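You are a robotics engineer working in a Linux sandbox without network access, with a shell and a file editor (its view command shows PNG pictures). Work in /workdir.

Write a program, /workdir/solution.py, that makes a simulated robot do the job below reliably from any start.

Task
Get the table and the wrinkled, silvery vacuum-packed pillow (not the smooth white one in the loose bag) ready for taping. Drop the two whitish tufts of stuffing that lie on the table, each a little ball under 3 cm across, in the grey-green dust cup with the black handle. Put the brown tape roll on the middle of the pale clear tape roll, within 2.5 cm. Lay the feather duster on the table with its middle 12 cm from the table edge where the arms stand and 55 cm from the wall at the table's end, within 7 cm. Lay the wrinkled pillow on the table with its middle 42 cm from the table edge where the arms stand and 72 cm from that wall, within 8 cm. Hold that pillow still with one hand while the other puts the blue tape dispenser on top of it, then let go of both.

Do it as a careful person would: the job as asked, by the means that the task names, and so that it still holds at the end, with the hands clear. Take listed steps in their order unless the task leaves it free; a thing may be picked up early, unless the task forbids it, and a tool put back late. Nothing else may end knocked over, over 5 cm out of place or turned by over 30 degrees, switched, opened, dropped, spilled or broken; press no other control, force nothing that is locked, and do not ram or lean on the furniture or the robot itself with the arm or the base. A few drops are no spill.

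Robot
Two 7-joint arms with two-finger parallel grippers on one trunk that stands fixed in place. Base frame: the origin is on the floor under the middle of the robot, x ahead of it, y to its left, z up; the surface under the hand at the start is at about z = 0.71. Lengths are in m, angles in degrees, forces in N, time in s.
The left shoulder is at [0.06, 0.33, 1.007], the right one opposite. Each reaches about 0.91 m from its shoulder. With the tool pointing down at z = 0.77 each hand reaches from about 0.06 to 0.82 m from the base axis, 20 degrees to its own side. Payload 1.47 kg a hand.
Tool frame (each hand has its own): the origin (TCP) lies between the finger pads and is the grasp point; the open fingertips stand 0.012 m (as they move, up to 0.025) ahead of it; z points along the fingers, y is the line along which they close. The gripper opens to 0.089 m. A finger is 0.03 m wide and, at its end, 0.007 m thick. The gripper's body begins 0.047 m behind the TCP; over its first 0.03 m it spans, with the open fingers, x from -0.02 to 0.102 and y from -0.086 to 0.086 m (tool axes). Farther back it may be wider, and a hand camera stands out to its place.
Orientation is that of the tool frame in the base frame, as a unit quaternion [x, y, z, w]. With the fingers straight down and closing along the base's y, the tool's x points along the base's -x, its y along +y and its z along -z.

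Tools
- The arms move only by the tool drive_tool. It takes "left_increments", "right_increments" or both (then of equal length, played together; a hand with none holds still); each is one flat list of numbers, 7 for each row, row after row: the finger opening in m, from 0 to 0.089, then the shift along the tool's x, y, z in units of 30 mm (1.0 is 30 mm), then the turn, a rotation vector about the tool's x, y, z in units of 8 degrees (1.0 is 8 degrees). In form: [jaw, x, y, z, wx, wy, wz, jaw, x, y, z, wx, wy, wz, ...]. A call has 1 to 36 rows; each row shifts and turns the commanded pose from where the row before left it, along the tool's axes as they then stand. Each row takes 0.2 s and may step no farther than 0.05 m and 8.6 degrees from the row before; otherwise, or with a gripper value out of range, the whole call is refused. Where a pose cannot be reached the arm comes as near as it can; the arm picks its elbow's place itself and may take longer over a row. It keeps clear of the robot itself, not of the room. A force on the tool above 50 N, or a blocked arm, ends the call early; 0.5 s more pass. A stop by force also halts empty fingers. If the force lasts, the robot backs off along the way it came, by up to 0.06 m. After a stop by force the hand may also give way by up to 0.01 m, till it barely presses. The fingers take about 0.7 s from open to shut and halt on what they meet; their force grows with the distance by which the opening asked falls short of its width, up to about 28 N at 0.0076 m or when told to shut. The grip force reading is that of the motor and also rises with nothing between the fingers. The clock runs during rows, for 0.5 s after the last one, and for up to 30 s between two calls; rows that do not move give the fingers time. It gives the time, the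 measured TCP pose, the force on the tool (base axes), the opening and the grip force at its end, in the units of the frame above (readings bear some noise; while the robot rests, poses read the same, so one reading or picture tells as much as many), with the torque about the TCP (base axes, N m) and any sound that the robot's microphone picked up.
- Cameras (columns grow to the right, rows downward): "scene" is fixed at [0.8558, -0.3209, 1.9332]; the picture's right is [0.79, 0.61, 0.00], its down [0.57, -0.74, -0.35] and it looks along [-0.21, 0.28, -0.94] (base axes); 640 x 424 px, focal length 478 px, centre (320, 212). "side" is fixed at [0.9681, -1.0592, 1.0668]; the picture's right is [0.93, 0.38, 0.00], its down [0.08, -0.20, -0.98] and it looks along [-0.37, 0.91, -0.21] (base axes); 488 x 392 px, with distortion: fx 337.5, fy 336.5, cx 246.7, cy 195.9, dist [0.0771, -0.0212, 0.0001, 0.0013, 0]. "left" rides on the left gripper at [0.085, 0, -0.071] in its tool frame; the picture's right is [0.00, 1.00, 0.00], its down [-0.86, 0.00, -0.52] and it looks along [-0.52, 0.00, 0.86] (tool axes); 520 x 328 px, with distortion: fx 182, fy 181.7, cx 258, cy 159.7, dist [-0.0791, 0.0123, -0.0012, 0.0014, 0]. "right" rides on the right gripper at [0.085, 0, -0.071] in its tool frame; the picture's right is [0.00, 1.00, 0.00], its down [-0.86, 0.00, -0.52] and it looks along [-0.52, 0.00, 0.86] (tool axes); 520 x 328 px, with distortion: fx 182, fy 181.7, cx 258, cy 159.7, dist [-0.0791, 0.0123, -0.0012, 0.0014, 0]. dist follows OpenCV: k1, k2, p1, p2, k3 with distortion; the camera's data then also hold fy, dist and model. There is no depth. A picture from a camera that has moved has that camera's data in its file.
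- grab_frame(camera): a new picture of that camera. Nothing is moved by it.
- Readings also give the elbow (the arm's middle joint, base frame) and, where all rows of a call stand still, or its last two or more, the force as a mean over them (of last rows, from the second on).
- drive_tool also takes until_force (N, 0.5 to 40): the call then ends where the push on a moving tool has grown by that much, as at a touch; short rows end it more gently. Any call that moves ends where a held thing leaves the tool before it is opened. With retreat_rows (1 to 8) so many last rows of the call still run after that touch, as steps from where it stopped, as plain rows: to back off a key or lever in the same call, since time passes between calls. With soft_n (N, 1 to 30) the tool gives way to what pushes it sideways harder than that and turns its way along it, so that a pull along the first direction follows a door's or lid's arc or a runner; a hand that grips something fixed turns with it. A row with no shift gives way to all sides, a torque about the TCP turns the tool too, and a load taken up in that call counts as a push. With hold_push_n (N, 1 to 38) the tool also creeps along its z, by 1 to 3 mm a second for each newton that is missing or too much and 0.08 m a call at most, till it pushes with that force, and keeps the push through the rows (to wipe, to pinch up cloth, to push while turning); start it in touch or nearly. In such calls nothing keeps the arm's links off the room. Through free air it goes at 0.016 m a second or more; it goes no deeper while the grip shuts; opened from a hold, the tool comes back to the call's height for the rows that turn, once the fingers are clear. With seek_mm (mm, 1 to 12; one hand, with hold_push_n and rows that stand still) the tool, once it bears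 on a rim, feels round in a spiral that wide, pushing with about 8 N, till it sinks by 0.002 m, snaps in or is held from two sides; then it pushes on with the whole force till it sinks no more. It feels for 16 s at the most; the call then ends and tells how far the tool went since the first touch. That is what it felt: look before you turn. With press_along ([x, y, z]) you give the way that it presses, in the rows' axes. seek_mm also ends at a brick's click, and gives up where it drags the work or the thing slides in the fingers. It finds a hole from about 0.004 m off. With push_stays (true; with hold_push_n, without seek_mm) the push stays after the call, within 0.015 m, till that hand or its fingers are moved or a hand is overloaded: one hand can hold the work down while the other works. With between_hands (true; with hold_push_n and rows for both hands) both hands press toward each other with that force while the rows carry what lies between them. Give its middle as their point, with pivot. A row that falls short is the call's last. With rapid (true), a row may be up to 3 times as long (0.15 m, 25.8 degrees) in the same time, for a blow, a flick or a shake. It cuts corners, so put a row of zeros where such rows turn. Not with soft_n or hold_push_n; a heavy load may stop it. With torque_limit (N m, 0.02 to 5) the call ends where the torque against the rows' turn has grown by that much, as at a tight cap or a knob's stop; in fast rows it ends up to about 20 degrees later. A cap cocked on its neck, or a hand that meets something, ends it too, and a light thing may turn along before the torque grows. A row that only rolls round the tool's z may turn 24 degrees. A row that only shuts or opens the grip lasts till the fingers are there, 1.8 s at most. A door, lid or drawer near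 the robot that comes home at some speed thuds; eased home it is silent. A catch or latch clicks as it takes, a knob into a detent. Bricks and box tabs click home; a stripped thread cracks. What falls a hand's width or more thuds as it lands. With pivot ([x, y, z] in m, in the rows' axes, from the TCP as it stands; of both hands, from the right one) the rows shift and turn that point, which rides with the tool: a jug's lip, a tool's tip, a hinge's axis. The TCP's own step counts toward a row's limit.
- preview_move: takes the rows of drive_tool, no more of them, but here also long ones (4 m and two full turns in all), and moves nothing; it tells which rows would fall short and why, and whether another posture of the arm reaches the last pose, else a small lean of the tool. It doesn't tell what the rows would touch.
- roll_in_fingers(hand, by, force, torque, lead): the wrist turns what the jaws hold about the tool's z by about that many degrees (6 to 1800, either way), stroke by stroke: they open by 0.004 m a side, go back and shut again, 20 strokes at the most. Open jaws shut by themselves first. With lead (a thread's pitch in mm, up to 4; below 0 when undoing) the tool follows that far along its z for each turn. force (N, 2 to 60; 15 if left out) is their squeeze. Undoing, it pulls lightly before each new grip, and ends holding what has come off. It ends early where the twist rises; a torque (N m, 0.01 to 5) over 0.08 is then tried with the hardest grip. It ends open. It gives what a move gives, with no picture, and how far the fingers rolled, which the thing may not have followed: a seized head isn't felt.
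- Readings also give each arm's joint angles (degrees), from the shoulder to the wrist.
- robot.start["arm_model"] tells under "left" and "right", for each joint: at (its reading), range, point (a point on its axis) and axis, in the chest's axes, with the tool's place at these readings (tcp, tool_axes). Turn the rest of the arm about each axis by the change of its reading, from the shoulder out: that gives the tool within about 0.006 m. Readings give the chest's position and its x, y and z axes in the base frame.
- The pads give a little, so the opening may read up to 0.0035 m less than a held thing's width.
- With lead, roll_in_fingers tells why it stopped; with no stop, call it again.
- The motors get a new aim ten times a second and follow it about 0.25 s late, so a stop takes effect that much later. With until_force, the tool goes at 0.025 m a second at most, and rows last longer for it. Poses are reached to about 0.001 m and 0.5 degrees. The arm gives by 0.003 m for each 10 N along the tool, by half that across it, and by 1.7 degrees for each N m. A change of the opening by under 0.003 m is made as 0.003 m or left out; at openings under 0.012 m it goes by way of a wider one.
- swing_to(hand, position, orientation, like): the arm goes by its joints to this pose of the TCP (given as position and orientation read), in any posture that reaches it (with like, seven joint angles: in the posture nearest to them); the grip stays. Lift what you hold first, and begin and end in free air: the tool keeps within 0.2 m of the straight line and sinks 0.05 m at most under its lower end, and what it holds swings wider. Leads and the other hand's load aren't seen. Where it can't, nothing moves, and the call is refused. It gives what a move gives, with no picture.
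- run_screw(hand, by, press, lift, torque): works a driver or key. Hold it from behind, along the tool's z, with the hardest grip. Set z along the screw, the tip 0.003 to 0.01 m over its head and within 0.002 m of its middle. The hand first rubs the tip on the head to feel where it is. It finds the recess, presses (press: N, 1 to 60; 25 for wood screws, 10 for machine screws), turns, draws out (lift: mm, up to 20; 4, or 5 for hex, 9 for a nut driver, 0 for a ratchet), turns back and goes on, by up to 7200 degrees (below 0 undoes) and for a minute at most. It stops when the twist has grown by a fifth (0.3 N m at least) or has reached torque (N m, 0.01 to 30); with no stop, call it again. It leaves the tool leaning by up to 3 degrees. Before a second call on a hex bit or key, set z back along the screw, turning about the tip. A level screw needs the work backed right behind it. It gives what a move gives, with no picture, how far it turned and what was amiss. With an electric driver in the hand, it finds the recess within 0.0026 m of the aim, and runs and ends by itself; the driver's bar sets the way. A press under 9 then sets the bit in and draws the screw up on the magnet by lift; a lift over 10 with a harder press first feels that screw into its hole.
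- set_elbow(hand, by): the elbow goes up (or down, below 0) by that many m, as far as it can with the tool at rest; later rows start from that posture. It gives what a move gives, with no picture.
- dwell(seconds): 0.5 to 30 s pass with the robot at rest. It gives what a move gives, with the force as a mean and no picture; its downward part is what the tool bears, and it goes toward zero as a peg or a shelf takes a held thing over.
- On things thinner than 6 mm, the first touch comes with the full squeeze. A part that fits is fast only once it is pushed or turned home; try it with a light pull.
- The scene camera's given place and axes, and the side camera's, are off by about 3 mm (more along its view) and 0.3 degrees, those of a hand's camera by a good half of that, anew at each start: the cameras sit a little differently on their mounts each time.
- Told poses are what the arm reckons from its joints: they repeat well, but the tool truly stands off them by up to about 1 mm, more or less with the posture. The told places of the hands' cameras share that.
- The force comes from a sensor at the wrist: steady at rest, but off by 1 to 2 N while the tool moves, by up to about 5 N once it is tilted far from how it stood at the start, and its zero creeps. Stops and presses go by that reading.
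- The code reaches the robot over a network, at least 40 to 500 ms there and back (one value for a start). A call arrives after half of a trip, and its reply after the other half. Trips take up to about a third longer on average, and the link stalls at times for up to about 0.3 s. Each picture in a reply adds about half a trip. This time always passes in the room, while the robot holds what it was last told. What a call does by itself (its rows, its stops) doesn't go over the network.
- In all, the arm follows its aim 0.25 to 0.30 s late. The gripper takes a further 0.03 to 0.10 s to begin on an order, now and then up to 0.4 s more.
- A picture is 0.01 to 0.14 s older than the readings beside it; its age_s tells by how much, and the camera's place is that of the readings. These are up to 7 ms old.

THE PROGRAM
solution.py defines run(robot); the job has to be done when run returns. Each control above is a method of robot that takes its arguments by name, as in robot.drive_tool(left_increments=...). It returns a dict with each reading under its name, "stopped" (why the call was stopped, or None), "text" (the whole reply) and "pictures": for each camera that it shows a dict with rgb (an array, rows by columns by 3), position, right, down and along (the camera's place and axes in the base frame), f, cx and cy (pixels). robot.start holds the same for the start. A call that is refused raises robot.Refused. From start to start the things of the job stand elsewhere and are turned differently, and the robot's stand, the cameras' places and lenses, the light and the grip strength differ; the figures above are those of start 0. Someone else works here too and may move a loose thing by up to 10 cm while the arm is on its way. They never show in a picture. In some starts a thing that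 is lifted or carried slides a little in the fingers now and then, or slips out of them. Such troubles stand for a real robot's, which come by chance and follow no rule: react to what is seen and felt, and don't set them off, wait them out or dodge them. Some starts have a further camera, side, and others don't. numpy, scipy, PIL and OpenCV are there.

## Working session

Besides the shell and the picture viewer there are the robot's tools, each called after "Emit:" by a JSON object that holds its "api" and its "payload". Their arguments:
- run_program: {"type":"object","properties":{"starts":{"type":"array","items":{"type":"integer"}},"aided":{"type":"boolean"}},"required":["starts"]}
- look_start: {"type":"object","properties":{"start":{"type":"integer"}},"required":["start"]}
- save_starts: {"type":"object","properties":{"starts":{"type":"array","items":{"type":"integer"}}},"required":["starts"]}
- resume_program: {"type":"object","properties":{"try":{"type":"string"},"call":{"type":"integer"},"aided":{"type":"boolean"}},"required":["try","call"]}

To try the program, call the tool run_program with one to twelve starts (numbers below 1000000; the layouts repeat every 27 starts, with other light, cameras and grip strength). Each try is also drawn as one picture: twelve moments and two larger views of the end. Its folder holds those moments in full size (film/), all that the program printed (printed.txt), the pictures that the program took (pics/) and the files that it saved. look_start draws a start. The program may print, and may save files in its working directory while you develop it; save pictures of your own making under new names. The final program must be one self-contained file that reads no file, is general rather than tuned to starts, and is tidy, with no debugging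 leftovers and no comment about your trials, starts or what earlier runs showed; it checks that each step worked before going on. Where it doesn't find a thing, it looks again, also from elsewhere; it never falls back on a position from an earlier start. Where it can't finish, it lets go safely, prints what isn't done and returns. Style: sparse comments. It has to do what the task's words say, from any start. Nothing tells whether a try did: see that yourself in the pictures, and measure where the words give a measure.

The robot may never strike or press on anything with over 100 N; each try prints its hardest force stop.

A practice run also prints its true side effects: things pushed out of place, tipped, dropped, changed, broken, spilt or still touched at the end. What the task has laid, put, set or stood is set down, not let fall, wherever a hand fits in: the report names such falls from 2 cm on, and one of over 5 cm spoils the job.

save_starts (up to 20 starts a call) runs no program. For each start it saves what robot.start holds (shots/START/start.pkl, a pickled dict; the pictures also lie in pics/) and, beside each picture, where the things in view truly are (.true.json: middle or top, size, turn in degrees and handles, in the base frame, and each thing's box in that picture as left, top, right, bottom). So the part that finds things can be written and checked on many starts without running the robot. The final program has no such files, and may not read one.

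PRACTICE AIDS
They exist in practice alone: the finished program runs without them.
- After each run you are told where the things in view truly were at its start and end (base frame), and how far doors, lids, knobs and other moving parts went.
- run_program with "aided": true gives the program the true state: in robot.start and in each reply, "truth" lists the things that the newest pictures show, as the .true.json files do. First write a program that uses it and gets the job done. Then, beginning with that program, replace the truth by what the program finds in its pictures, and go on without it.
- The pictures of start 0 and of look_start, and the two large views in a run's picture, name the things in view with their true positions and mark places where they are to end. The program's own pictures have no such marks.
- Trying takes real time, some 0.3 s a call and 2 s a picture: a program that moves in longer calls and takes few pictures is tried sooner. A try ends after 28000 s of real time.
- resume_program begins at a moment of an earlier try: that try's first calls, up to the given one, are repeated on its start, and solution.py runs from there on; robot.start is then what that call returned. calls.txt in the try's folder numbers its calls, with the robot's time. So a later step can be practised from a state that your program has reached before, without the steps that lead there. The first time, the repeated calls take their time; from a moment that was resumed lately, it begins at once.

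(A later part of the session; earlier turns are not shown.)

```bash
cd /workdir && cat src/60_room.py src/70_job.py
```

```text
NOTHING = np.zeros((0, 4))


def hanging(thing):
    """A thing as rows of x, y, radius and the height of its underside."""
    return np.c_[thing.discs()[:, :3], np.full(len(thing.shape.discs), TABLE + thing.base)]


def hand_body(pose, jaw, load=None):
    points = pose[:3] + gripper_points(jaw) @ tool_axes(*pose[3:]).T
    body = np.c_[points[:, :2], np.zeros(len(points)), points[:, 2]]
    return np.r_[body, hanging(load.thing(pose))] if load else body


def gaps(body, discs):
    """Sideways and upward room between each part of a body and each disc near it."""
    discs = discs[np.linalg.norm(discs[:, :2] - body[:, :2].mean(0), axis=1) < 0.6]
    sideways = np.hypot(body[:, :1] - discs[:, 0], body[:, 1:2] - discs[:, 1]) - body[:, 2:3] - discs[:, 2]
    return sideways, body[:, 3:] - discs[:, 3]


def clearance(body, discs):
    return float(np.maximum(*gaps(body, discs)).min(initial=1.0))


def spread(needs, path, slope):
    """The least profile along a path that meets each need and changes no faster than the slope."""
    steps = np.linalg.norm(np.diff(path, axis=0) * [1, 1, 0, 0.002, 0], axis=1)
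    run = np.r_[0, np.cumsum(steps)]
    return np.maximum((np.asarray(needs) - slope * np.abs(run[:, None] - run)).max(1), 0)


def offsets(radius, step):
    ticks = np.arange(-int(radius / step), int(radius / step) + 1) * step
    return [np.array(pair) for pair in itertools.product(ticks, ticks) if np.hypot(*pair) <= radius + 1e-6]


class Room:
    """Where everything is, and ways for a hand that keep clear of it."""

    def __init__(self, table, clutter, things):
        self.table, self.clutter, self.things = table, clutter, things
        self.tufts, self.fresh, self.fallen = [], set(), set()

    def enter(self, thing):
        if thing.shape is TUFT:
            self.tufts.insert(0, thing)
        else:
            self.things[thing.shape] = thing

    def lose(self, thing):
        self.enter(Thing(thing.shape, thing.place, thing.yaw, score=0.0))
        self.fallen.add(thing.shape)

    def doubt(self, *shapes):
        for shape in set(shapes) & set(self.things):
            self.things[shape].score = 0.0

    def obstacles(self, *spared, leeway=0.0):
        things = [thing for thing in [*self.things.values(), *self.tufts] if thing.shape not in spared]
        return np.concatenate([self.clutter, *(thing.discs() + [0, 0, leeway, 0] for thing in things)])

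    def riders(self):
        """What lies on the pillow."""
        return [thing for thing in self.things.values() if thing.shape is not BROWN and thing.base > 0.02]

    def in_sight(self):
        """The things that one picture can place; the pale roll comes after those that are mistaken for it."""
        stacked = BROWN in self.things and self.things[BROWN].base > 0.02
        shapes = (CUP, BROWN, DISPENSER, DUSTER) + (() if stacked else (PALE,))
        return [self.things[shape] for shape in shapes if shape in self.things]

    def unsure(self, body):
        """The shapes that may by now be in the way of a body."""
        things = [thing for thing in self.in_sight() if thing.shape not in self.fresh]
        things += [thing for thing in self.things.values() if not thing.score]
        return [thing.shape for thing in things if clearance(body, thing.discs() + [0, 0, LEEWAY, 0]) < 0.01]

    def headroom(self, hand, pose, obstacles):
        """How much higher a pose has to be to pass over all that is near it."""
        sideways, upward = gaps(hand_body(pose, hand.jaw, hand.load), obstacles)
        return (0.025 - upward[sideways < 0.022]).max(initial=0)

    def wall_room(self, pose, body):
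        wrist = pose[:3] - np.outer([0.12, 0.28], tool_axes(*pose[3:])[:, 2])
        return min((self.table.from_wall(body) - body[:, 2]).min(), self.table.from_wall(wrist).min() - 0.065)

    def reaches(self, hand, pose):
        if distance(pose, hand.linkage.shoulder) < 0.17 or distance(pose, hand.other.parked) < 0.23:
            return False
        joints = hand.linkage.posture(pose)
        return joints is not None and self.table.from_wall(hand.linkage.forward(joints)[2][3]) > ELBOW_ROOM

    def choose(self, hand, options, jaw, obstacles, load=None, hover=0.09):
        """Of options (cost, pose, ...), the cheapest with room around it that the hand reaches: (room, pose)."""
        rated = []
        for cost, pose, *_ in options:
            pose = hand.linkage.unwound(pose)
            twist = abs(pose[3] - hand.linkage.azimuth(pose))
            if twist < 145:
                body = hand_body(pose, jaw, load)
                room = min(clearance(body, obstacles), self.wall_room(pose, body))
                cramp = max(0.2 - hand.linkage.fold(raised(pose, hover / 2))[1], 0)
                rated.append((cost + 3 * max(0.03 - room, 0) + 0.01 * (twist / 145) ** 4 + cramp / 2, room, pose))
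        for _, room, pose in sorted(rated, key=lambda entry: entry[0]):
            if room > 0 and self.reaches(hand, pose) and self.reaches(hand, raised(pose, hover)):
                return room, pose
        return -1.0, None

    def lookout(self, hand, pose, lift, back=0.0):
        """A safe pose over the given one, drawn back so that the camera sees past the fingers if there is room."""
        options, obstacles = [], self.obstacles(leeway=LEEWAY)
        for share in (1, 0.6, 0.3, 0):
            option = raised(pose, lift) - [*(share * back * heading(pose[3])), 0, 0, 0]
            options.append((1 - share, raised(option, self.headroom(hand, option, obstacles))))
        chosen = self.choose(hand, options, hand.jaw, obstacles, hand.load, hover=0)[1]
        return options[-1][1] if chosen is None else chosen

    def outward_push(self, hand, pose, radius):
        """How much farther from the shoulder a pose has to be, lest the arm fold up or its elbow meet the wall."""
        spoke = np.r_[heading(hand.linkage.azimuth(pose)), 0, 0, 0]
        least = max(radius - distance(pose, hand.linkage.shoulder), 0)
        for push in least + np.arange(0, 0.15, 0.01):
            elbow, span = hand.linkage.fold(raised(pose, 0.01) + push * spoke)
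            if span > 0.2 and self.table.from_wall(elbow) > ELBOW_ROOM + 0.01:
                return push
        return least

    def lifted(self, hand, poses):
        path, obstacles = polyline(poses, 0.021), self.obstacles(leeway=LEEWAY)
        path[:, 2] += spread([self.headroom(hand, pose, obstacles) for pose in path], path, 1.5)
        return path

    def route(self, hand, goal):
        """Poses up to the goal that keep off the wall and the shoulder and rise only over what is near."""
        ends = hand.pose, hand.linkage.unwound(goal)
        path = self.lifted(hand, ends)
        radius = min(0.28, *(distance(end, hand.linkage.shoulder) for end in ends))
        pushes = spread([self.outward_push(hand, pose, radius) for pose in path], path, 1.0)
        bent = path + [[*(push * heading(hand.linkage.azimuth(pose))), 0, 0, 0] for push, pose in zip(pushes, path)]
        rooms = np.array([self.wall_room(pose, hand_body(pose, hand.jaw, hand.load)) for pose in bent])
        bent[:, :2] -= np.outer(spread(min(0.03, rooms[0], rooms[-1]) - rooms, path, 1.0), self.table.wallward)
        return thinned([ends[0], *self.lifted(hand, [path[0], *bent, path[-1]]), ends[1]])


def thinned(poses):
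    """The corners of a path, without its first pose."""
    points = np.array(poses) * POSE_SCALE
    chord = points[-1] - points[0]
    along = np.clip((points - points[0]) @ chord / (chord @ chord + 1e-12), 0, 1)
    off = np.linalg.norm(points - points[0] - np.outer(along, chord), axis=1)
    if off.max() < 0.002:
        return [poses[-1]]
    return thinned(poses[:off.argmax() + 1]) + thinned(poses[off.argmax():])


def wall_grips(thing, centre, radius, angles, tips):
    """Poses with one finger inside a ring and one outside."""
    middle, level = thing.point(centre), thing.base + tips
    return [(abs(lean) / 1500 + cost,
             [*(middle + radius * heading(angle)), tool_height(level, lean), angle + side, lean])
            for angle, cost in angles for side in (-90, 90) for lean in (0, 10, -10, 20, -20)]


def tuft_grips(tuft):
    """Poses that put a tuft near the lowest edge of the fingers."""
    options = []
    for lean in (0, 12, 24, 36, -10, -20):
        cos, sin = heading(lean)
        ahead = 0.026 * sin - np.sign(lean) * 0.016 * (cos - 1 / (1 + abs(lean) / 8))
        options += [(abs(lean) / 500 + abs(wrap(yaw - 20)) / 20000,
                     [*(tuft.place - ahead * heading(yaw)), tool_height(0.001, lean), yaw, lean])
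                    for yaw in range(0, 360, 15)]
    return options


def grips(thing):
    """Ways (cost, pose) to take hold of a thing."""
    if thing.shape is BROWN:
        return wall_grips(thing, (0, 0), 0.043, [(angle, 0) for angle in range(0, 360, 15)], 0.012)
    if thing.shape is DISPENSER:
        # This part of the hub is away from the brake lever and the blade.
        angles = [(thing.yaw + 90 - thing.flip * angle, abs(angle - 105) / 3000) for angle in range(90, 151, 15)]
        return wall_grips(thing, HUB, 0.039, angles, 0.024)
    if thing.shape is DUSTER:
        # A steep lean reaches far, but leaves few ways to set the duster down near the robot.
        return [(lean / 2500 + max(lean - 28, 0) / 250 + abs(u + 0.06) / 2,
                 [*thing.point((u, 0)), tool_height(thing.base + 0.004, lean), thing.yaw + side, lean])
                for u in np.arange(-0.04, -0.18, -0.02) for side in (0, 180) for lean in (0, 10, 20, 24, 28, 36, 44)]
    return tuft_grips(thing)


def vantages(hand, point, height):
    """Poses (cost, pose) with the camera about over a point."""
    azimuth = hand.linkage.azimuth(point)
    return [(abs(back) / 3 + abs(turn) / 9000 + abs(azimuth + turn - hand.pose[3]) / 6000 + lean / 3000,
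             [*(point - back * heading(azimuth) - 0.05 * heading(azimuth + turn)), height, azimuth + turn, lean])
            for back in (0, 0.06, 0.12, 0.2, -0.07, -0.14) for turn in (0, -60, 60, -120, 120) for lean in (10, 22, 35)]


DUSTER_GOAL, PILLOW_GOAL = (0.12, 0.55), (0.42, 0.72)
SURVEY = {
    "right": [(0.36, -0.08, 0.96, 140, 12), (0.34, -0.30, 0.96, 110, 10), (0.32, -0.56, 0.96, 75, 10),
              (0.44, -0.52, 0.95, 0, 15), (0.61, -0.55, 0.95, 0, 22), (0.62, -0.32, 0.95, 0, 22),
              (0.80, -0.30, 0.96, 0, 35), (0.79, -0.08, 0.96, 0, 35), (0.61, -0.10, 0.95, 0, 22),
              (0.44, -0.10, 0.95, 0, 15), (0.44, -0.31, 0.95, 0, 15)],
    "left": [(0.40, 0.33, 0.95, 0, 10), (0.40, 0.11, 0.95, 0, 10), (0.61, 0.11, 0.95, 0, 22),
             (0.80, 0.12, 0.96, 0, 35), (0.83, 0.33, 0.98, 0, 35), (0.62, 0.33, 0.96, 0, 22)],
}
AREA = (0.2, -0.75), (1.05, 0.72)


class Worker:
    """Looks, picks up and puts down, and keeps the room up to date."""

    def __init__(self, robot):
        self.robot, self.room, self.sweeps, self.not_found = robot, None, 0, []
        self.troubles = Failed, robot.Refused
        readings = dict(robot.start)
        self.left, self.right = Hand(robot, "left", readings), Hand(robot, "right", readings)
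        self.hands = self.right, self.left
        self.left.other, self.right.other = self.hands

    def look(self, hand):
        view = View(self.robot.grab_frame(camera=hand.side)["pictures"][hand.side], hand.side)
        for each in self.hands:
            gripper, arm = each.parts()
            for part in gripper + ([] if each is hand else arm):
                view.hide(part)
        return view

    def travel(self, hand, pose):
        hand.move(*self.room.route(hand, pose), step=0.025 if hand.load else 0.035)

    def hover(self, hand, pose, lift, back=0.0):
        self.travel(hand, self.room.lookout(hand, pose, lift, back))

    def park(self, hand):
        if hand.pressing:
            hand.pressing = False
            hand.set_jaw(max(hand.jaw, 0.02))
            hand.move(raised(hand.pose, 0.02), step=0.004)
        if distance(hand.pose, hand.parked) > 0.01 or hand.pose[2] < 1.0:
            self.travel(hand, hand.parked)

    def use(self, hand):
        if hand.pressing:
            self.park(hand)
        if not hand.other.pressing:
            self.park(hand.other)
        return hand

    def sweep(self):
        """Pictures of the whole table from both hands, every second time from other places."""
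        views, shift = [], (0, -0.04 * (self.sweeps % 2), 0, 0, 0)
        self.sweeps += 1
        for hand in self.hands if self.room else ():
            self.park(hand)
        for hand in self.hands:
            hand.jaw = hand.jaw if hand.load else 0.02
            for pose in SURVEY[hand.side]:
                hand.move(np.add(pose, shift))
                views.append(self.look(hand))
            hand.move(hand.parked)
        return views

    def survey(self):
        for hand in self.hands:
            hand.set_jaw(0.02)
            first = raised(SURVEY[hand.side][0], 0.06)
            if not hand.swing(first):
                hand.move(first)
        views, things = self.sweep(), {}
        for shape in (CUP, BROWN, DISPENSER, PALE, DUSTER):
            thing = find(shape, views, *AREA, avoid=things.values())
            if thing:
                things[shape] = thing
        views = [view.without(things.values()) for view in views]
        table = Table(views)
        pillow = find_pillow(views, table, *AREA)
        if pillow:
            things[PILLOW] = pillow
            views = [view.without([pillow]) for view in views]
        self.room = Room(table, find_clutter(views, table), things)
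        self.left.table = self.right.table = table
        self.note_tufts(views)
        for shape in (CUP, BROWN, DISPENSER, PALE, DUSTER, PILLOW):
            self.known(shape)

    def note_tufts(self, views):
        table = self.room.table
        spots = find_tufts(views, table, (table.edge, -0.7), (0.88, 0.3), 8)
        self.room.tufts = [spot for spot in spots if spot.score > 0.28]

    def known(self, shape):
        thing = self.room.things.get(shape)
        if thing and thing.score:
            return thing
        if self.not_found.count(shape) < 3:
            thing = self.locate_pillow() if shape is PILLOW else self.locate(shape)
            if thing:
                self.room.things[shape] = thing
                self.room.fresh.add(shape)
                return thing
            self.not_found.append(shape)
        raise Failed(f"the {shape.name} was not found")

    def search(self, shape, views, low, high, base):
        # The other rolls have pale parts too.
        others = [thing for thing in self.room.things.values() if shape is PALE and thing.shape in (BROWN, DISPENSER)]
        flips = (1, -1) if shape is DISPENSER and shape in self.room.fallen else (1,)
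        return find(shape, views, low, high, base, others, flips)

    def update(self, view, wanted=None):
        """Notes which things are in their places and which have moved; returns the wanted one if it is seen."""
        room, found = self.room, None
        for thing in room.in_sight():
            shape = thing.shape
            if not thing.score or (shape is not wanted and distance(view.origin, thing.place) > 0.3):
                continue
            seen = self.search(shape, [view], thing.place - 0.13, thing.place + 0.13, thing.base)
            if not seen:
                continue
            if shape is wanted and (seen.matches(thing) or seen.score > shape.least + 0.15):
                found = room.things[shape] = seen
                room.fresh.add(shape)
            elif seen.matches(thing, 0.025):
                room.fresh.add(shape)
            elif seen.score > shape.least + 0.3 and shape not in room.fresh:
                room.things[shape] = seen
        return found

    def observe(self, hand, wanted=None):
        """Looks at the load and at what lies around; returns the wanted thing if it is seen."""
        view = self.look(hand)
        if hand.load and hand.load.shape in (BROWN, DISPENSER):
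            held = fit(hand.load.thing(hand.pose), [view])
            if held.score > 0.55:
                hand.load = Load(held, hand.pose)
        if hand.load and hand.load.shape is not TUFT:
            view = view.without([hand.load.thing(hand.pose)])
        return self.update(view, wanted)

    def hand_for(self, point):
        return self.use(self.left if point[1] > -0.1 else self.right)

    def look_over(self, hand, point, height=0.95):
        options = vantages(hand, np.asarray(point), height)
        pose = self.room.choose(hand, options, hand.jaw, self.room.obstacles(), hover=0)[1]
        if pose is not None:
            self.travel(hand, pose)
        return self.look(hand)

    def check_around(self, body, hand=None):
        """Takes a look at whatever may have been moved into the way of a body; False if nothing needs one."""
        unsure = self.room.unsure(body)
        for shape in unsure:
            thing = self.room.things[shape]
            if thing.score and shape not in self.room.fresh:
                view = self.look_over(self.use(hand) if hand else self.hand_for(thing.place), thing.place)
                if not self.update(view, shape):
                    self.room.doubt(shape)
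            self.known(shape)
        return bool(unsure)

    def locate(self, shape):
        """Looks for a thing from around its last place, then from all over the table."""
        last = self.room.things.get(shape)
        bases = {0.0, {BROWN: PALE.top, DISPENSER: 0.058, DUSTER: 0.058}.get(shape, 0.0)}

        def best(views, low, high):
            found = [self.search(shape, views, low, high, base) for base in bases]
            return max(filter(None, found), key=lambda thing: thing.score, default=None)

        thing, views = None, []
        if last:
            hand = self.hand_for(last.place)
            for shift in turned([(0, 0), (0.1, 0), (0.05, -0.1), (0.05, 0.1)], hand.linkage.azimuth(last.place)):
                views.append(self.look_over(hand, last.place + shift))
                thing = best(views, last.place - 0.2, last.place + 0.2) if len(views) > 1 else None
                if thing:
                    break
        return thing or best(self.sweep(), *AREA)

    def locate_pillow(self):
        room, last = self.room, self.room.things.get(PILLOW)
        others = [thing for thing in room.things.values() if thing is not last and thing.base < 0.02]
        pillow, views = None, []
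        if last:
            hand, half = self.use(self.right), (0.32, 0.42)
            for spots in ([(-0.13, 0.06), (-0.13, -0.06), (0.13, -0.06), (0.13, 0.06)],
                          [(0.22, 0), (0, 0.14), (-0.25, 0), (0, -0.14)]):
                views += [self.look_over(hand, last.point(spot), 0.98).without(others) for spot in spots]
                pillow = find_pillow(views, room.table, last.place - half, last.place + half, room.riders())
                if pillow and pillow.score > 0.1:
                    break
        if not pillow:
            views = [view.without(others) for view in self.sweep()]
            pillow = find_pillow(views, room.table, *AREA, room.riders())
        return pillow

    def grip_pose(self, hand, thing):
        pose = self.room.choose(hand, grips(thing), thing.shape.jaw, self.grip_obstacles(thing))[1]
        if pose is None:
            raise Failed(f"there is no room to take the {thing.shape.name}")
        return pose

    def grip_obstacles(self, thing):
        beneath = {BROWN: PALE}.get(thing.shape, PILLOW) if thing.base > 0.02 else None
        return np.r_[self.room.obstacles(thing.shape, beneath), self.pressing_hands()]

    def pressing_hands(self):
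        return np.reshape([[*hand.pose[:2], 0.085, 2.0] for hand in self.hands if hand.pressing], (-1, 4))

    def descend(self, hand, pose, slack):
        """Moves over a pose and goes down to it; if it meets something more than `slack` above, it goes back up."""
        hand.aim = hand.read("position"), hand.aim[1]
        above = hand.pose[2]
        hand.move(at_height(pose, above), step=0.02)
        if hand.sink(pose[2]) and hand.pose[2] > pose[2] + slack:
            hand.move(at_height(hand.pose, above), step=0.015)
            raise Failed(f"the {hand.side} hand met something on its way down")

    def take(self, hand, thing, pose):
        """Goes down from above a thing, grips it and lifts it a little."""
        shape, above = thing.shape, hand.pose[2]
        self.descend(hand, pose, 0.006)
        if shape is TUFT:
            # Only fingertips that touch the table get below a tuft's middle.
            hand.set_jaw(0.028)
            hand.sink(pose[2] - 0.005, 1.5, 0.001)
        if not shape.grip[0] < hand.set_jaw(0.0) < shape.grip[1]:
            hand.set_jaw(shape.jaw)
            hand.move(at_height(hand.pose, above), step=0.02)
            raise Missed(f"the fingers did not close on the {shape.name}")
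        hand.load = Load(thing, hand.pose)
        self.room.things.pop(shape, None)
        hand.move(raised(hand.pose, 0.022), step=0.008)

    def pick(self, hand, shape):
        self.room.fresh.clear()
        back = 0.0
        for _ in range(7):
            thing = self.known(shape)
            pose = self.grip_pose(self.use(hand), thing)
            hand.jaw = shape.jaw
            self.hover(hand, pose, TABLE + thing.base + shape.top + 0.065 + back / 2 - pose[2], back)
            seen = self.observe(hand, shape)
            if not seen:
                self.room.doubt(shape)
                back = (back + 0.035) % 0.1
            elif seen.matches(thing) and not self.check_around(hand_body(pose, shape.jaw), hand):
                yaw = thing.yaw if shape.round else seen.yaw
                return self.take(hand, seen, Load(thing, pose).pose(seen.place, yaw, seen.base))
        raise Failed(f"the {shape.name} could not be placed in the picture")

    def release(self, hand):
        thing, hand.load = hand.load.thing(hand.pose), None
        hand.set_jaw(thing.shape.jaw)
        hand.move(raised(hand.pose, thing.shape.top + 0.02), step=0.012)
        return thing

    def put(self, hand, pose):
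        """Lowers the load from above until it rests, and lets go."""
        base = hand.load.thing(pose).base
        self.descend(hand, raised(pose, 0.02), 0.008)
        hand.rest()
        if not hand.land(pose[2] - 0.014, 2.5, step=0.0025):
            hand.move(raised(pose, 0.03), step=0.012)
            raise Failed(f"nothing bears the {hand.load.shape.name} there")
        thing = self.release(hand)
        thing.base = base
        self.room.enter(thing)

    def free_pose(self, hand, keep_out):
        """A pose that sets the load down on free table near the hand."""
        load, table = hand.load, self.room.table
        here = load.thing(hand.pose)
        options = []
        for shift in offsets(0.4, 0.04):
            for turn in (0, -45, 45, -90, 90):
                thing = Thing(load.shape, here.place + shift, here.yaw + turn)
                if table.holds(thing.discs(), 0.06).all() and clearance(hanging(thing), keep_out) > 0.02:
                    room = clearance(hanging(thing), np.r_[keep_out, self.room.obstacles()])
                    cost = np.hypot(*shift) / 8 + abs(turn) / 9000 + max(0.08 - room, 0)
                    options.append((cost, load.pose(thing.place, thing.yaw, 0)))
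        options.sort(key=lambda option: option[0])
        return self.room.choose(hand, options[:200], load.shape.jaw, self.room.obstacles(), load)[1]

    def set_aside(self, hand, keep_out=NOTHING):
        for _ in range(3):
            pose = self.free_pose(hand, keep_out)
            if pose is None:
                break
            self.hover(hand, pose, 0.04)
            self.observe(hand)
            if clearance(hand_body(pose, hand.jaw, hand.load), self.room.obstacles()) > 0:
                return self.put(hand, pose)
        raise Failed(f"there is no free place for the {hand.load.shape.name}")

    def let_go(self, hand):
        """Sets the load down right where it is."""
        hand.land(hand.load.drop - 0.01, 2.5)
        self.room.lose(self.release(hand))

    def recover(self, trouble):
        """Gets both hands empty and clear after a step went wrong."""
        self.room.doubt(PILLOW)
        for unload in (self.set_aside, self.set_aside, self.let_go, self.let_go):
            if isinstance(trouble, Slipped):
                self.room.lose(trouble.thing)
            try:
                for hand in sorted(self.hands, key=lambda hand: bool(hand.load)):
                    if hand.load:
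                        unload(hand)
                    if not hand.pressing:
                        hand.move(raised(hand.pose, np.clip(0.87 - hand.pose[2], 0, 0.1)), step=0.02)
                    self.park(hand)
                return
            except self.troubles as further:
                trouble = further
```

```bash
cd /workdir && cat src/80_steps.py
```

```text
class Job(Worker):
    """The steps of the task, each with a check that it has worked."""

    def __init__(self, robot):
        super().__init__(robot)
        self.tufts_left, self.searches, self.missed = 2, 0, []

    def spot_tuft(self, hand, place):
        """The tuft at a place, or else a likely spot that it may have been moved to."""
        view = self.look(hand)
        self.update(view)
        view = view.without(self.room.things.values())
        spots = [spot for spot in find_tufts([view], self.room.table, place - 0.14, place + 0.14, 5)
                 if spot.score > TUFT.least and distance(spot.place, place) < LEEWAY + 0.02
                 and sum(distance(spot.place, miss) < 0.01 for miss in self.missed) < 2]
        return max(spots, key=lambda spot: spot.score + 0.3 * (distance(spot.place, place) < 0.02), default=None)

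    def pick_tuft(self, hand, tuft):
        """Takes a close look at a likely spot and picks the tuft up if there is one."""
        hand.jaw = TUFT.jaw
        self.room.fresh.clear()
        for _ in range(5):
            pose = self.room.choose(self.use(hand), grips(tuft), TUFT.jaw, self.grip_obstacles(tuft))[1]
            if pose is None:
                return False
            # Seen from right above, a tuft is clear of the lamps' reflections.
            lean = max(pose[4], 0)
            self.hover(hand, np.r_[pose[:4], lean], 0.09, 0.07 - lean / 700)
            seen = self.spot_tuft(hand, tuft.place)
            if not seen:
                return False
            self.room.tufts = [other for other in self.room.tufts if distance(other.place, seen.place) > 0.02]
            pose[:2] += seen.place - tuft.place
            if seen.matches(tuft) and not self.check_around(hand_body(pose, TUFT.jaw), hand):
                try:
                    self.take(hand, seen, pose)
                    return True
                except Missed:
                    self.missed.append(seen.place)
            tuft = seen
        return False

    def drop_tuft(self, hand):
        for _ in range(5):
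            cup = self.known(CUP)
            # The open half of the cup is split by its handle.
            options = [(abs(turn) / 3000 + abs(lean) / 1000,
                        [*cup.point((u, -0.047)), TABLE + 0.116, cup.yaw + side + turn, lean])
                       for u in (-0.04, 0.04) for side in (0, 180) for turn in (0, -20, 20) for lean in (0, -8, 8)]
            pose = self.room.choose(self.use(hand), options, 0.03, self.room.obstacles(CUP, TUFT))[1]
            if pose is None:
                raise Failed("the dust cup's opening is out of reach")
            self.hover(hand, pose, 0.08)
            seen = self.observe(hand, CUP)
            if not seen:
                self.room.doubt(CUP)
            elif seen.matches(cup):
                return self.release_tuft(hand, seen, Load(cup, pose).pose(seen.place, seen.yaw, 0))
        raise Failed("the dust cup could not be placed in the picture")

    def release_tuft(self, hand, cup, pose):
        """Lets go below the rim; that counts if the fingers are then empty and the cup is still under them."""
        # From here on, a tuft that slips falls into the cup.
        with contextlib.suppress(Slipped):
            self.descend(hand, pose, 0.004)
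            hand.rest()
        hand.load = None
        for _ in range(3):
            hand.set_jaw(0.032)
            if hand.set_jaw(0.0) < TUFT.grip[0]:
                break
        hand.move(raised(pose, 0.08), step=0.015)
        if not self.observe(hand, CUP):
            self.room.doubt(CUP)
        if hand.width < TUFT.grip[0] and self.known(CUP).matches(cup, 0.025):
            self.tufts_left -= 1
        else:
            self.room.enter(Thing(TUFT, pose[:2]))

    def drop_tufts(self):
        hand = self.use(self.right)
        if not self.room.tufts:
            shift, self.searches = 0.04 * (self.searches % 3), self.searches + 1
            spots = [(x + shift, y + shift) for k, x in enumerate((0.26, 0.46, 0.66))
                     for y in (-0.56, -0.36, -0.16, 0.04)[::(-1) ** k]]
            self.note_tufts([self.look_over(hand, spot, 0.92).without(self.room.things.values()) for spot in spots])
        while self.tufts_left and self.room.tufts:
            if self.pick_tuft(hand, self.room.tufts.pop(0)):
                self.drop_tuft(hand)
        self.room.tufts = []

    def rolls_stacked(self):
        brown = self.known(BROWN)
        return brown.base > 0.02 and distance(brown.place, self.known(PALE).place) < 0.015

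    def stack_rolls(self):
        hand = self.left
        self.known(PALE)
        self.pick(hand, BROWN)
        for standoff in (0.05, 0.05, 0.1, 0.1, 0.14):
            pale, load = self.room.things[PALE], hand.load
            turn = load.turn + hand.pose[3]
            options = [(abs(by) / 12000, load.pose(pale.place, turn + by, PALE.top)) for by in range(-180, 180, 15)]
            pose = self.room.choose(hand, options, BROWN.jaw, self.room.obstacles(PALE), load)[1]
            if pose is None:
                raise Failed("there is no room over the pale roll")
            self.hover(hand, pose, 0.025, standoff)
            seen = self.observe(hand, PALE)
            if seen and seen.matches(pale):
                pose = hand.load.pose(seen.place, pose[3] + hand.load.turn, PALE.top)
                self.hover(hand, pose, 0.025)
                self.put(hand, pose)
                return self.room.doubt(BROWN)
        self.room.doubt(PALE)
        raise Failed("the pale roll was not seen")

    def pillow_track(self, obstacles, reach):
        """The best place for the pillow near its goal, the room on its way there, and the discs that it sweeps."""
        pillow, goal = self.room.things[PILLOW], self.room.table.spot(*PILLOW_GOAL)
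        rated = []
        for shift in offsets(reach, 0.01):
            stages = [Thing(PILLOW, place, pillow.yaw) for place in np.linspace(pillow.place, goal + shift, 6)[1:]]
            room = min(clearance(hanging(stage), obstacles) for stage in stages)
            rated.append((np.hypot(*shift) + 3 * max(0.025 - room, 0), room, stages))
        _, room, stages = min(rated, key=lambda entry: entry[0])
        return stages[-1].place, room, np.concatenate([stage.discs() for stage in stages])

    def pillow_lane(self):
        """The discs that have to stay free for the pillow."""
        if PILLOW not in self.room.things:
            return NOTHING
        return self.pillow_track(self.room.obstacles(PILLOW, DUSTER, DISPENSER), 0.05)[2]

    def duster_places(self, reach):
        """Ways (cost, duster) to lie near its goal, wholly on the table and clear of the pillow's place."""
        table, lane = self.room.table, self.pillow_lane()
        for shift, yaw in itertools.product(offsets(reach, 0.0125), range(0, 360, 10)):
            duster = Thing(DUSTER, table.spot(*DUSTER_GOAL) + shift, yaw)
            discs = hanging(duster)
            if (table.from_edge(discs) - discs[:, 2]).min() > 0.005 and clearance(discs, lane) > 0.02:
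                yield np.hypot(*shift) + abs(heading(yaw) @ table.outward) / 100, duster

    def duster_pose(self, load, reach):
        options = [(cost, load.pose(duster.place, duster.yaw, 0)) for cost, duster in self.duster_places(reach)]
        return self.room.choose(self.left, options, DUSTER.jaw, self.room.obstacles(DUSTER), load)

    def clear_the_way(self):
        """Moves the dispenser aside if it stands where the duster or the pillow has to go."""
        things, hand = self.room.things, self.left
        if DISPENSER not in things or PILLOW not in things or things[DISPENSER].base > 0.02:
            return
        blocked = self.pillow_track(things[DISPENSER].discs(), 0.021)[1] < 0.02
        if DUSTER in things and not self.lies_right(DUSTER):
            load = Load(things[DUSTER], self.grip_pose(hand, things[DUSTER]))
            blocked = blocked or self.duster_pose(load, 0.029)[0] < 0.027
        if blocked:
            places = sorted(self.duster_places(0.026), key=lambda place: place[0])
            keep_out = np.vstack([self.pillow_lane(), *(duster.discs() + [0, 0, 0.02, 0] for _, duster in places[:4])])
            self.pick(hand, DISPENSER)
            self.set_aside(hand, keep_out)

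    def lies_right(self, shape):
        goal, within = {DUSTER: (DUSTER_GOAL, 0.058), PILLOW: (PILLOW_GOAL, 0.062)}[shape]
        thing = self.known(shape)
        return thing.base < 0.02 and distance(thing.place, self.room.table.spot(*goal)) < within

    def lay_duster(self):
        hand = self.left
        self.room.fresh.clear()
        self.check_around(np.array([[*self.room.table.spot(*DUSTER_GOAL), 0.25, TABLE]]))
        self.clear_the_way()
        self.pick(hand, DUSTER)
        for _ in range(3):
            pose = self.duster_pose(hand.load, 0.051)[1]
            if pose is None:
                break
            self.hover(hand, pose, 0.09)
            self.observe(hand)
            if clearance(hand_body(pose, DUSTER.jaw, hand.load), self.room.obstacles()) > 0.003:
                self.put(hand, pose)
                return self.room.doubt(DUSTER)
        raise Failed("there is no room for the feather duster")

    def pressing_pose(self, hands, spots, jaw):
        """The first of the hands that reaches one of the spots (cost, place) on the pillow, and its pose there."""
        for hand in hands:
            options = [(cost + lean / 1500 + abs(turn) / 6000,
                        [*spot, tool_height(0.036 + fingertip(jaw), lean), hand.linkage.azimuth(spot) + turn, lean])
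                       for cost, spot in spots for turn in (0, -20, 20) for lean in (0, 12, 24, 30, 36, 42)]
            pose = self.room.choose(hand, options, jaw, self.room.obstacles(PILLOW), hover=0.05)[1]
            if pose is not None:
                return hand, pose
        raise Failed("the wrinkled pillow is out of reach")

    def press_pillow(self, hand, pose, jaw, force):
        """Comes down on the pillow and presses on it; returns the force reading in free air."""
        self.use(hand).jaw = jaw
        self.hover(hand, pose, 0.05)
        self.descend(hand, raised(pose, 0.025), 0.008)
        hand.rest()
        free, hand.pressing = hand.upward_force, True
        if not hand.land(pose[2] - 0.025, 2):
            raise Failed("the fingers did not meet the pillow")
        hand.press(free + force)
        return free

    def lay_pillow(self):
        for _ in range(3):
            self.room.fresh.clear()
            pillow = self.known(PILLOW)
            if distance(pillow.place, self.room.table.spot(*PILLOW_GOAL)) > 0.03:
                self.check_around(self.pillow_track(NOTHING, 0)[2] - [0, 0, 0, PILLOW.top])
            self.clear_the_way()
            riders = [thing.shape for thing in self.room.riders()]
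            place = self.pillow_track(self.room.obstacles(PILLOW, *riders), 0.05)[0]
            pull = place - pillow.place
            if np.linalg.norm(pull) < 0.02 and self.lies_right(PILLOW):
                return
            # Drawn by a point ahead of its middle, the pillow follows without turning.
            way = heading(bearing(pull) - pillow.yaw)
            spots = [(abs(ahead - 0.04) / 3, pillow.point(ahead * way))
                     for ahead in (0.02, 0.04, 0.06, 0.075, 0.13, 0.16) if abs(ahead * way[1]) < 0.076]
            hand, pose = self.pressing_pose(self.hands, spots, 0.08)
            self.press_pillow(hand, pose, 0.08, 5)
            lean = min(pose[4], 12)
            change = [*pull, tool_height(0, lean) - tool_height(0, pose[4]), 0, lean - pose[4]]
            hand.drive(between(hand.pose, hand.pose + change, 0.012))
            pillow.place = place
            self.room.doubt(PILLOW, *riders)
            hand.move(raised(hand.pose, 0.08), step=0.02)
            hand.pressing = False

    def pillow_loaded(self):
        dispenser, pillow = self.known(DISPENSER), self.known(PILLOW)
        along, across = np.abs(turned(dispenser.place - pillow.place, -pillow.yaw))
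        return dispenser.base > 0.02 and along < 0.17 and across < 0.07

    def load_pillow(self):
        holder, hand = self.right, self.left
        if not self.lies_right(PILLOW):
            return self.lay_pillow()
        pillow = self.known(PILLOW)
        spots = [(abs(u + 0.16), pillow.point((u, 0))) for u in (-0.15, -0.16, -0.17)]
        free = self.press_pillow(*self.pressing_pose([holder], spots, 0.04), 0.04, 8.5)
        holder.set_jaw(0.0)
        self.pick(hand, DISPENSER)
        self.observe(hand)
        if not (holder.pressing and holder.press(free + 4)):
            raise Failed("the pillow is not held")
        options = [(abs(by) / 12000 + np.hypot(u - 0.03, v),
                    hand.load.pose(pillow.point((u, v)), hand.pose[3] + hand.load.turn + by, 0.061))
                   for by in range(-180, 180, 15) for u in (0.03, 0.06) for v in (0, 0.02)]
        obstacles = np.r_[self.room.obstacles(PILLOW), self.pressing_hands()]
        pose = self.room.choose(hand, options, DISPENSER.jaw, obstacles, hand.load)[1]
        if pose is None:
            raise Failed("there is no room over the pillow")
        self.hover(hand, pose, 0.028)
        self.put(hand, pose)
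        self.park(holder)
        self.room.doubt(DISPENSER)

    def attempt(self, step, done, tries):
        """Repeats a step until its check passes; False if it never does."""
        for left in reversed(range(tries + 1)):
            try:
                if done():
                    return True
                if left:
                    step()
            except self.troubles as trouble:
                print(f"Trouble: {trouble}")
                self.recover(trouble)
        return False

    def work(self):
        """Does all steps, looks everything over once more, and returns what is not done."""
        steps = {"both tufts in the dust cup": (self.drop_tufts, lambda: not self.tufts_left),
                 "the brown roll on the pale roll": (self.stack_rolls, self.rolls_stacked),
                 "the feather duster in its place": (self.lay_duster, lambda: self.lies_right(DUSTER)),
                 "the wrinkled pillow in its place": (self.lay_pillow, lambda: self.lies_right(PILLOW)),
                 "the tape dispenser on the pillow": (self.load_pillow, self.pillow_loaded)}
        for step, done in steps.values():
            self.attempt(step, done, 5)
        self.room.doubt(BROWN, DUSTER, PILLOW, DISPENSER)
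        undone = [name for name, (step, done) in steps.items() if not self.attempt(step, done, 2)]
        self.recover(None)
        return undone


def run(robot):
    job = Job(robot)
    for _ in range(3):
        try:
            job.survey()
            break
        except job.troubles as trouble:
            print(f"Trouble: {trouble}")
    for name in job.work() if job.room else ["the whole job"]:
        print(f"Not done: {name}")
```

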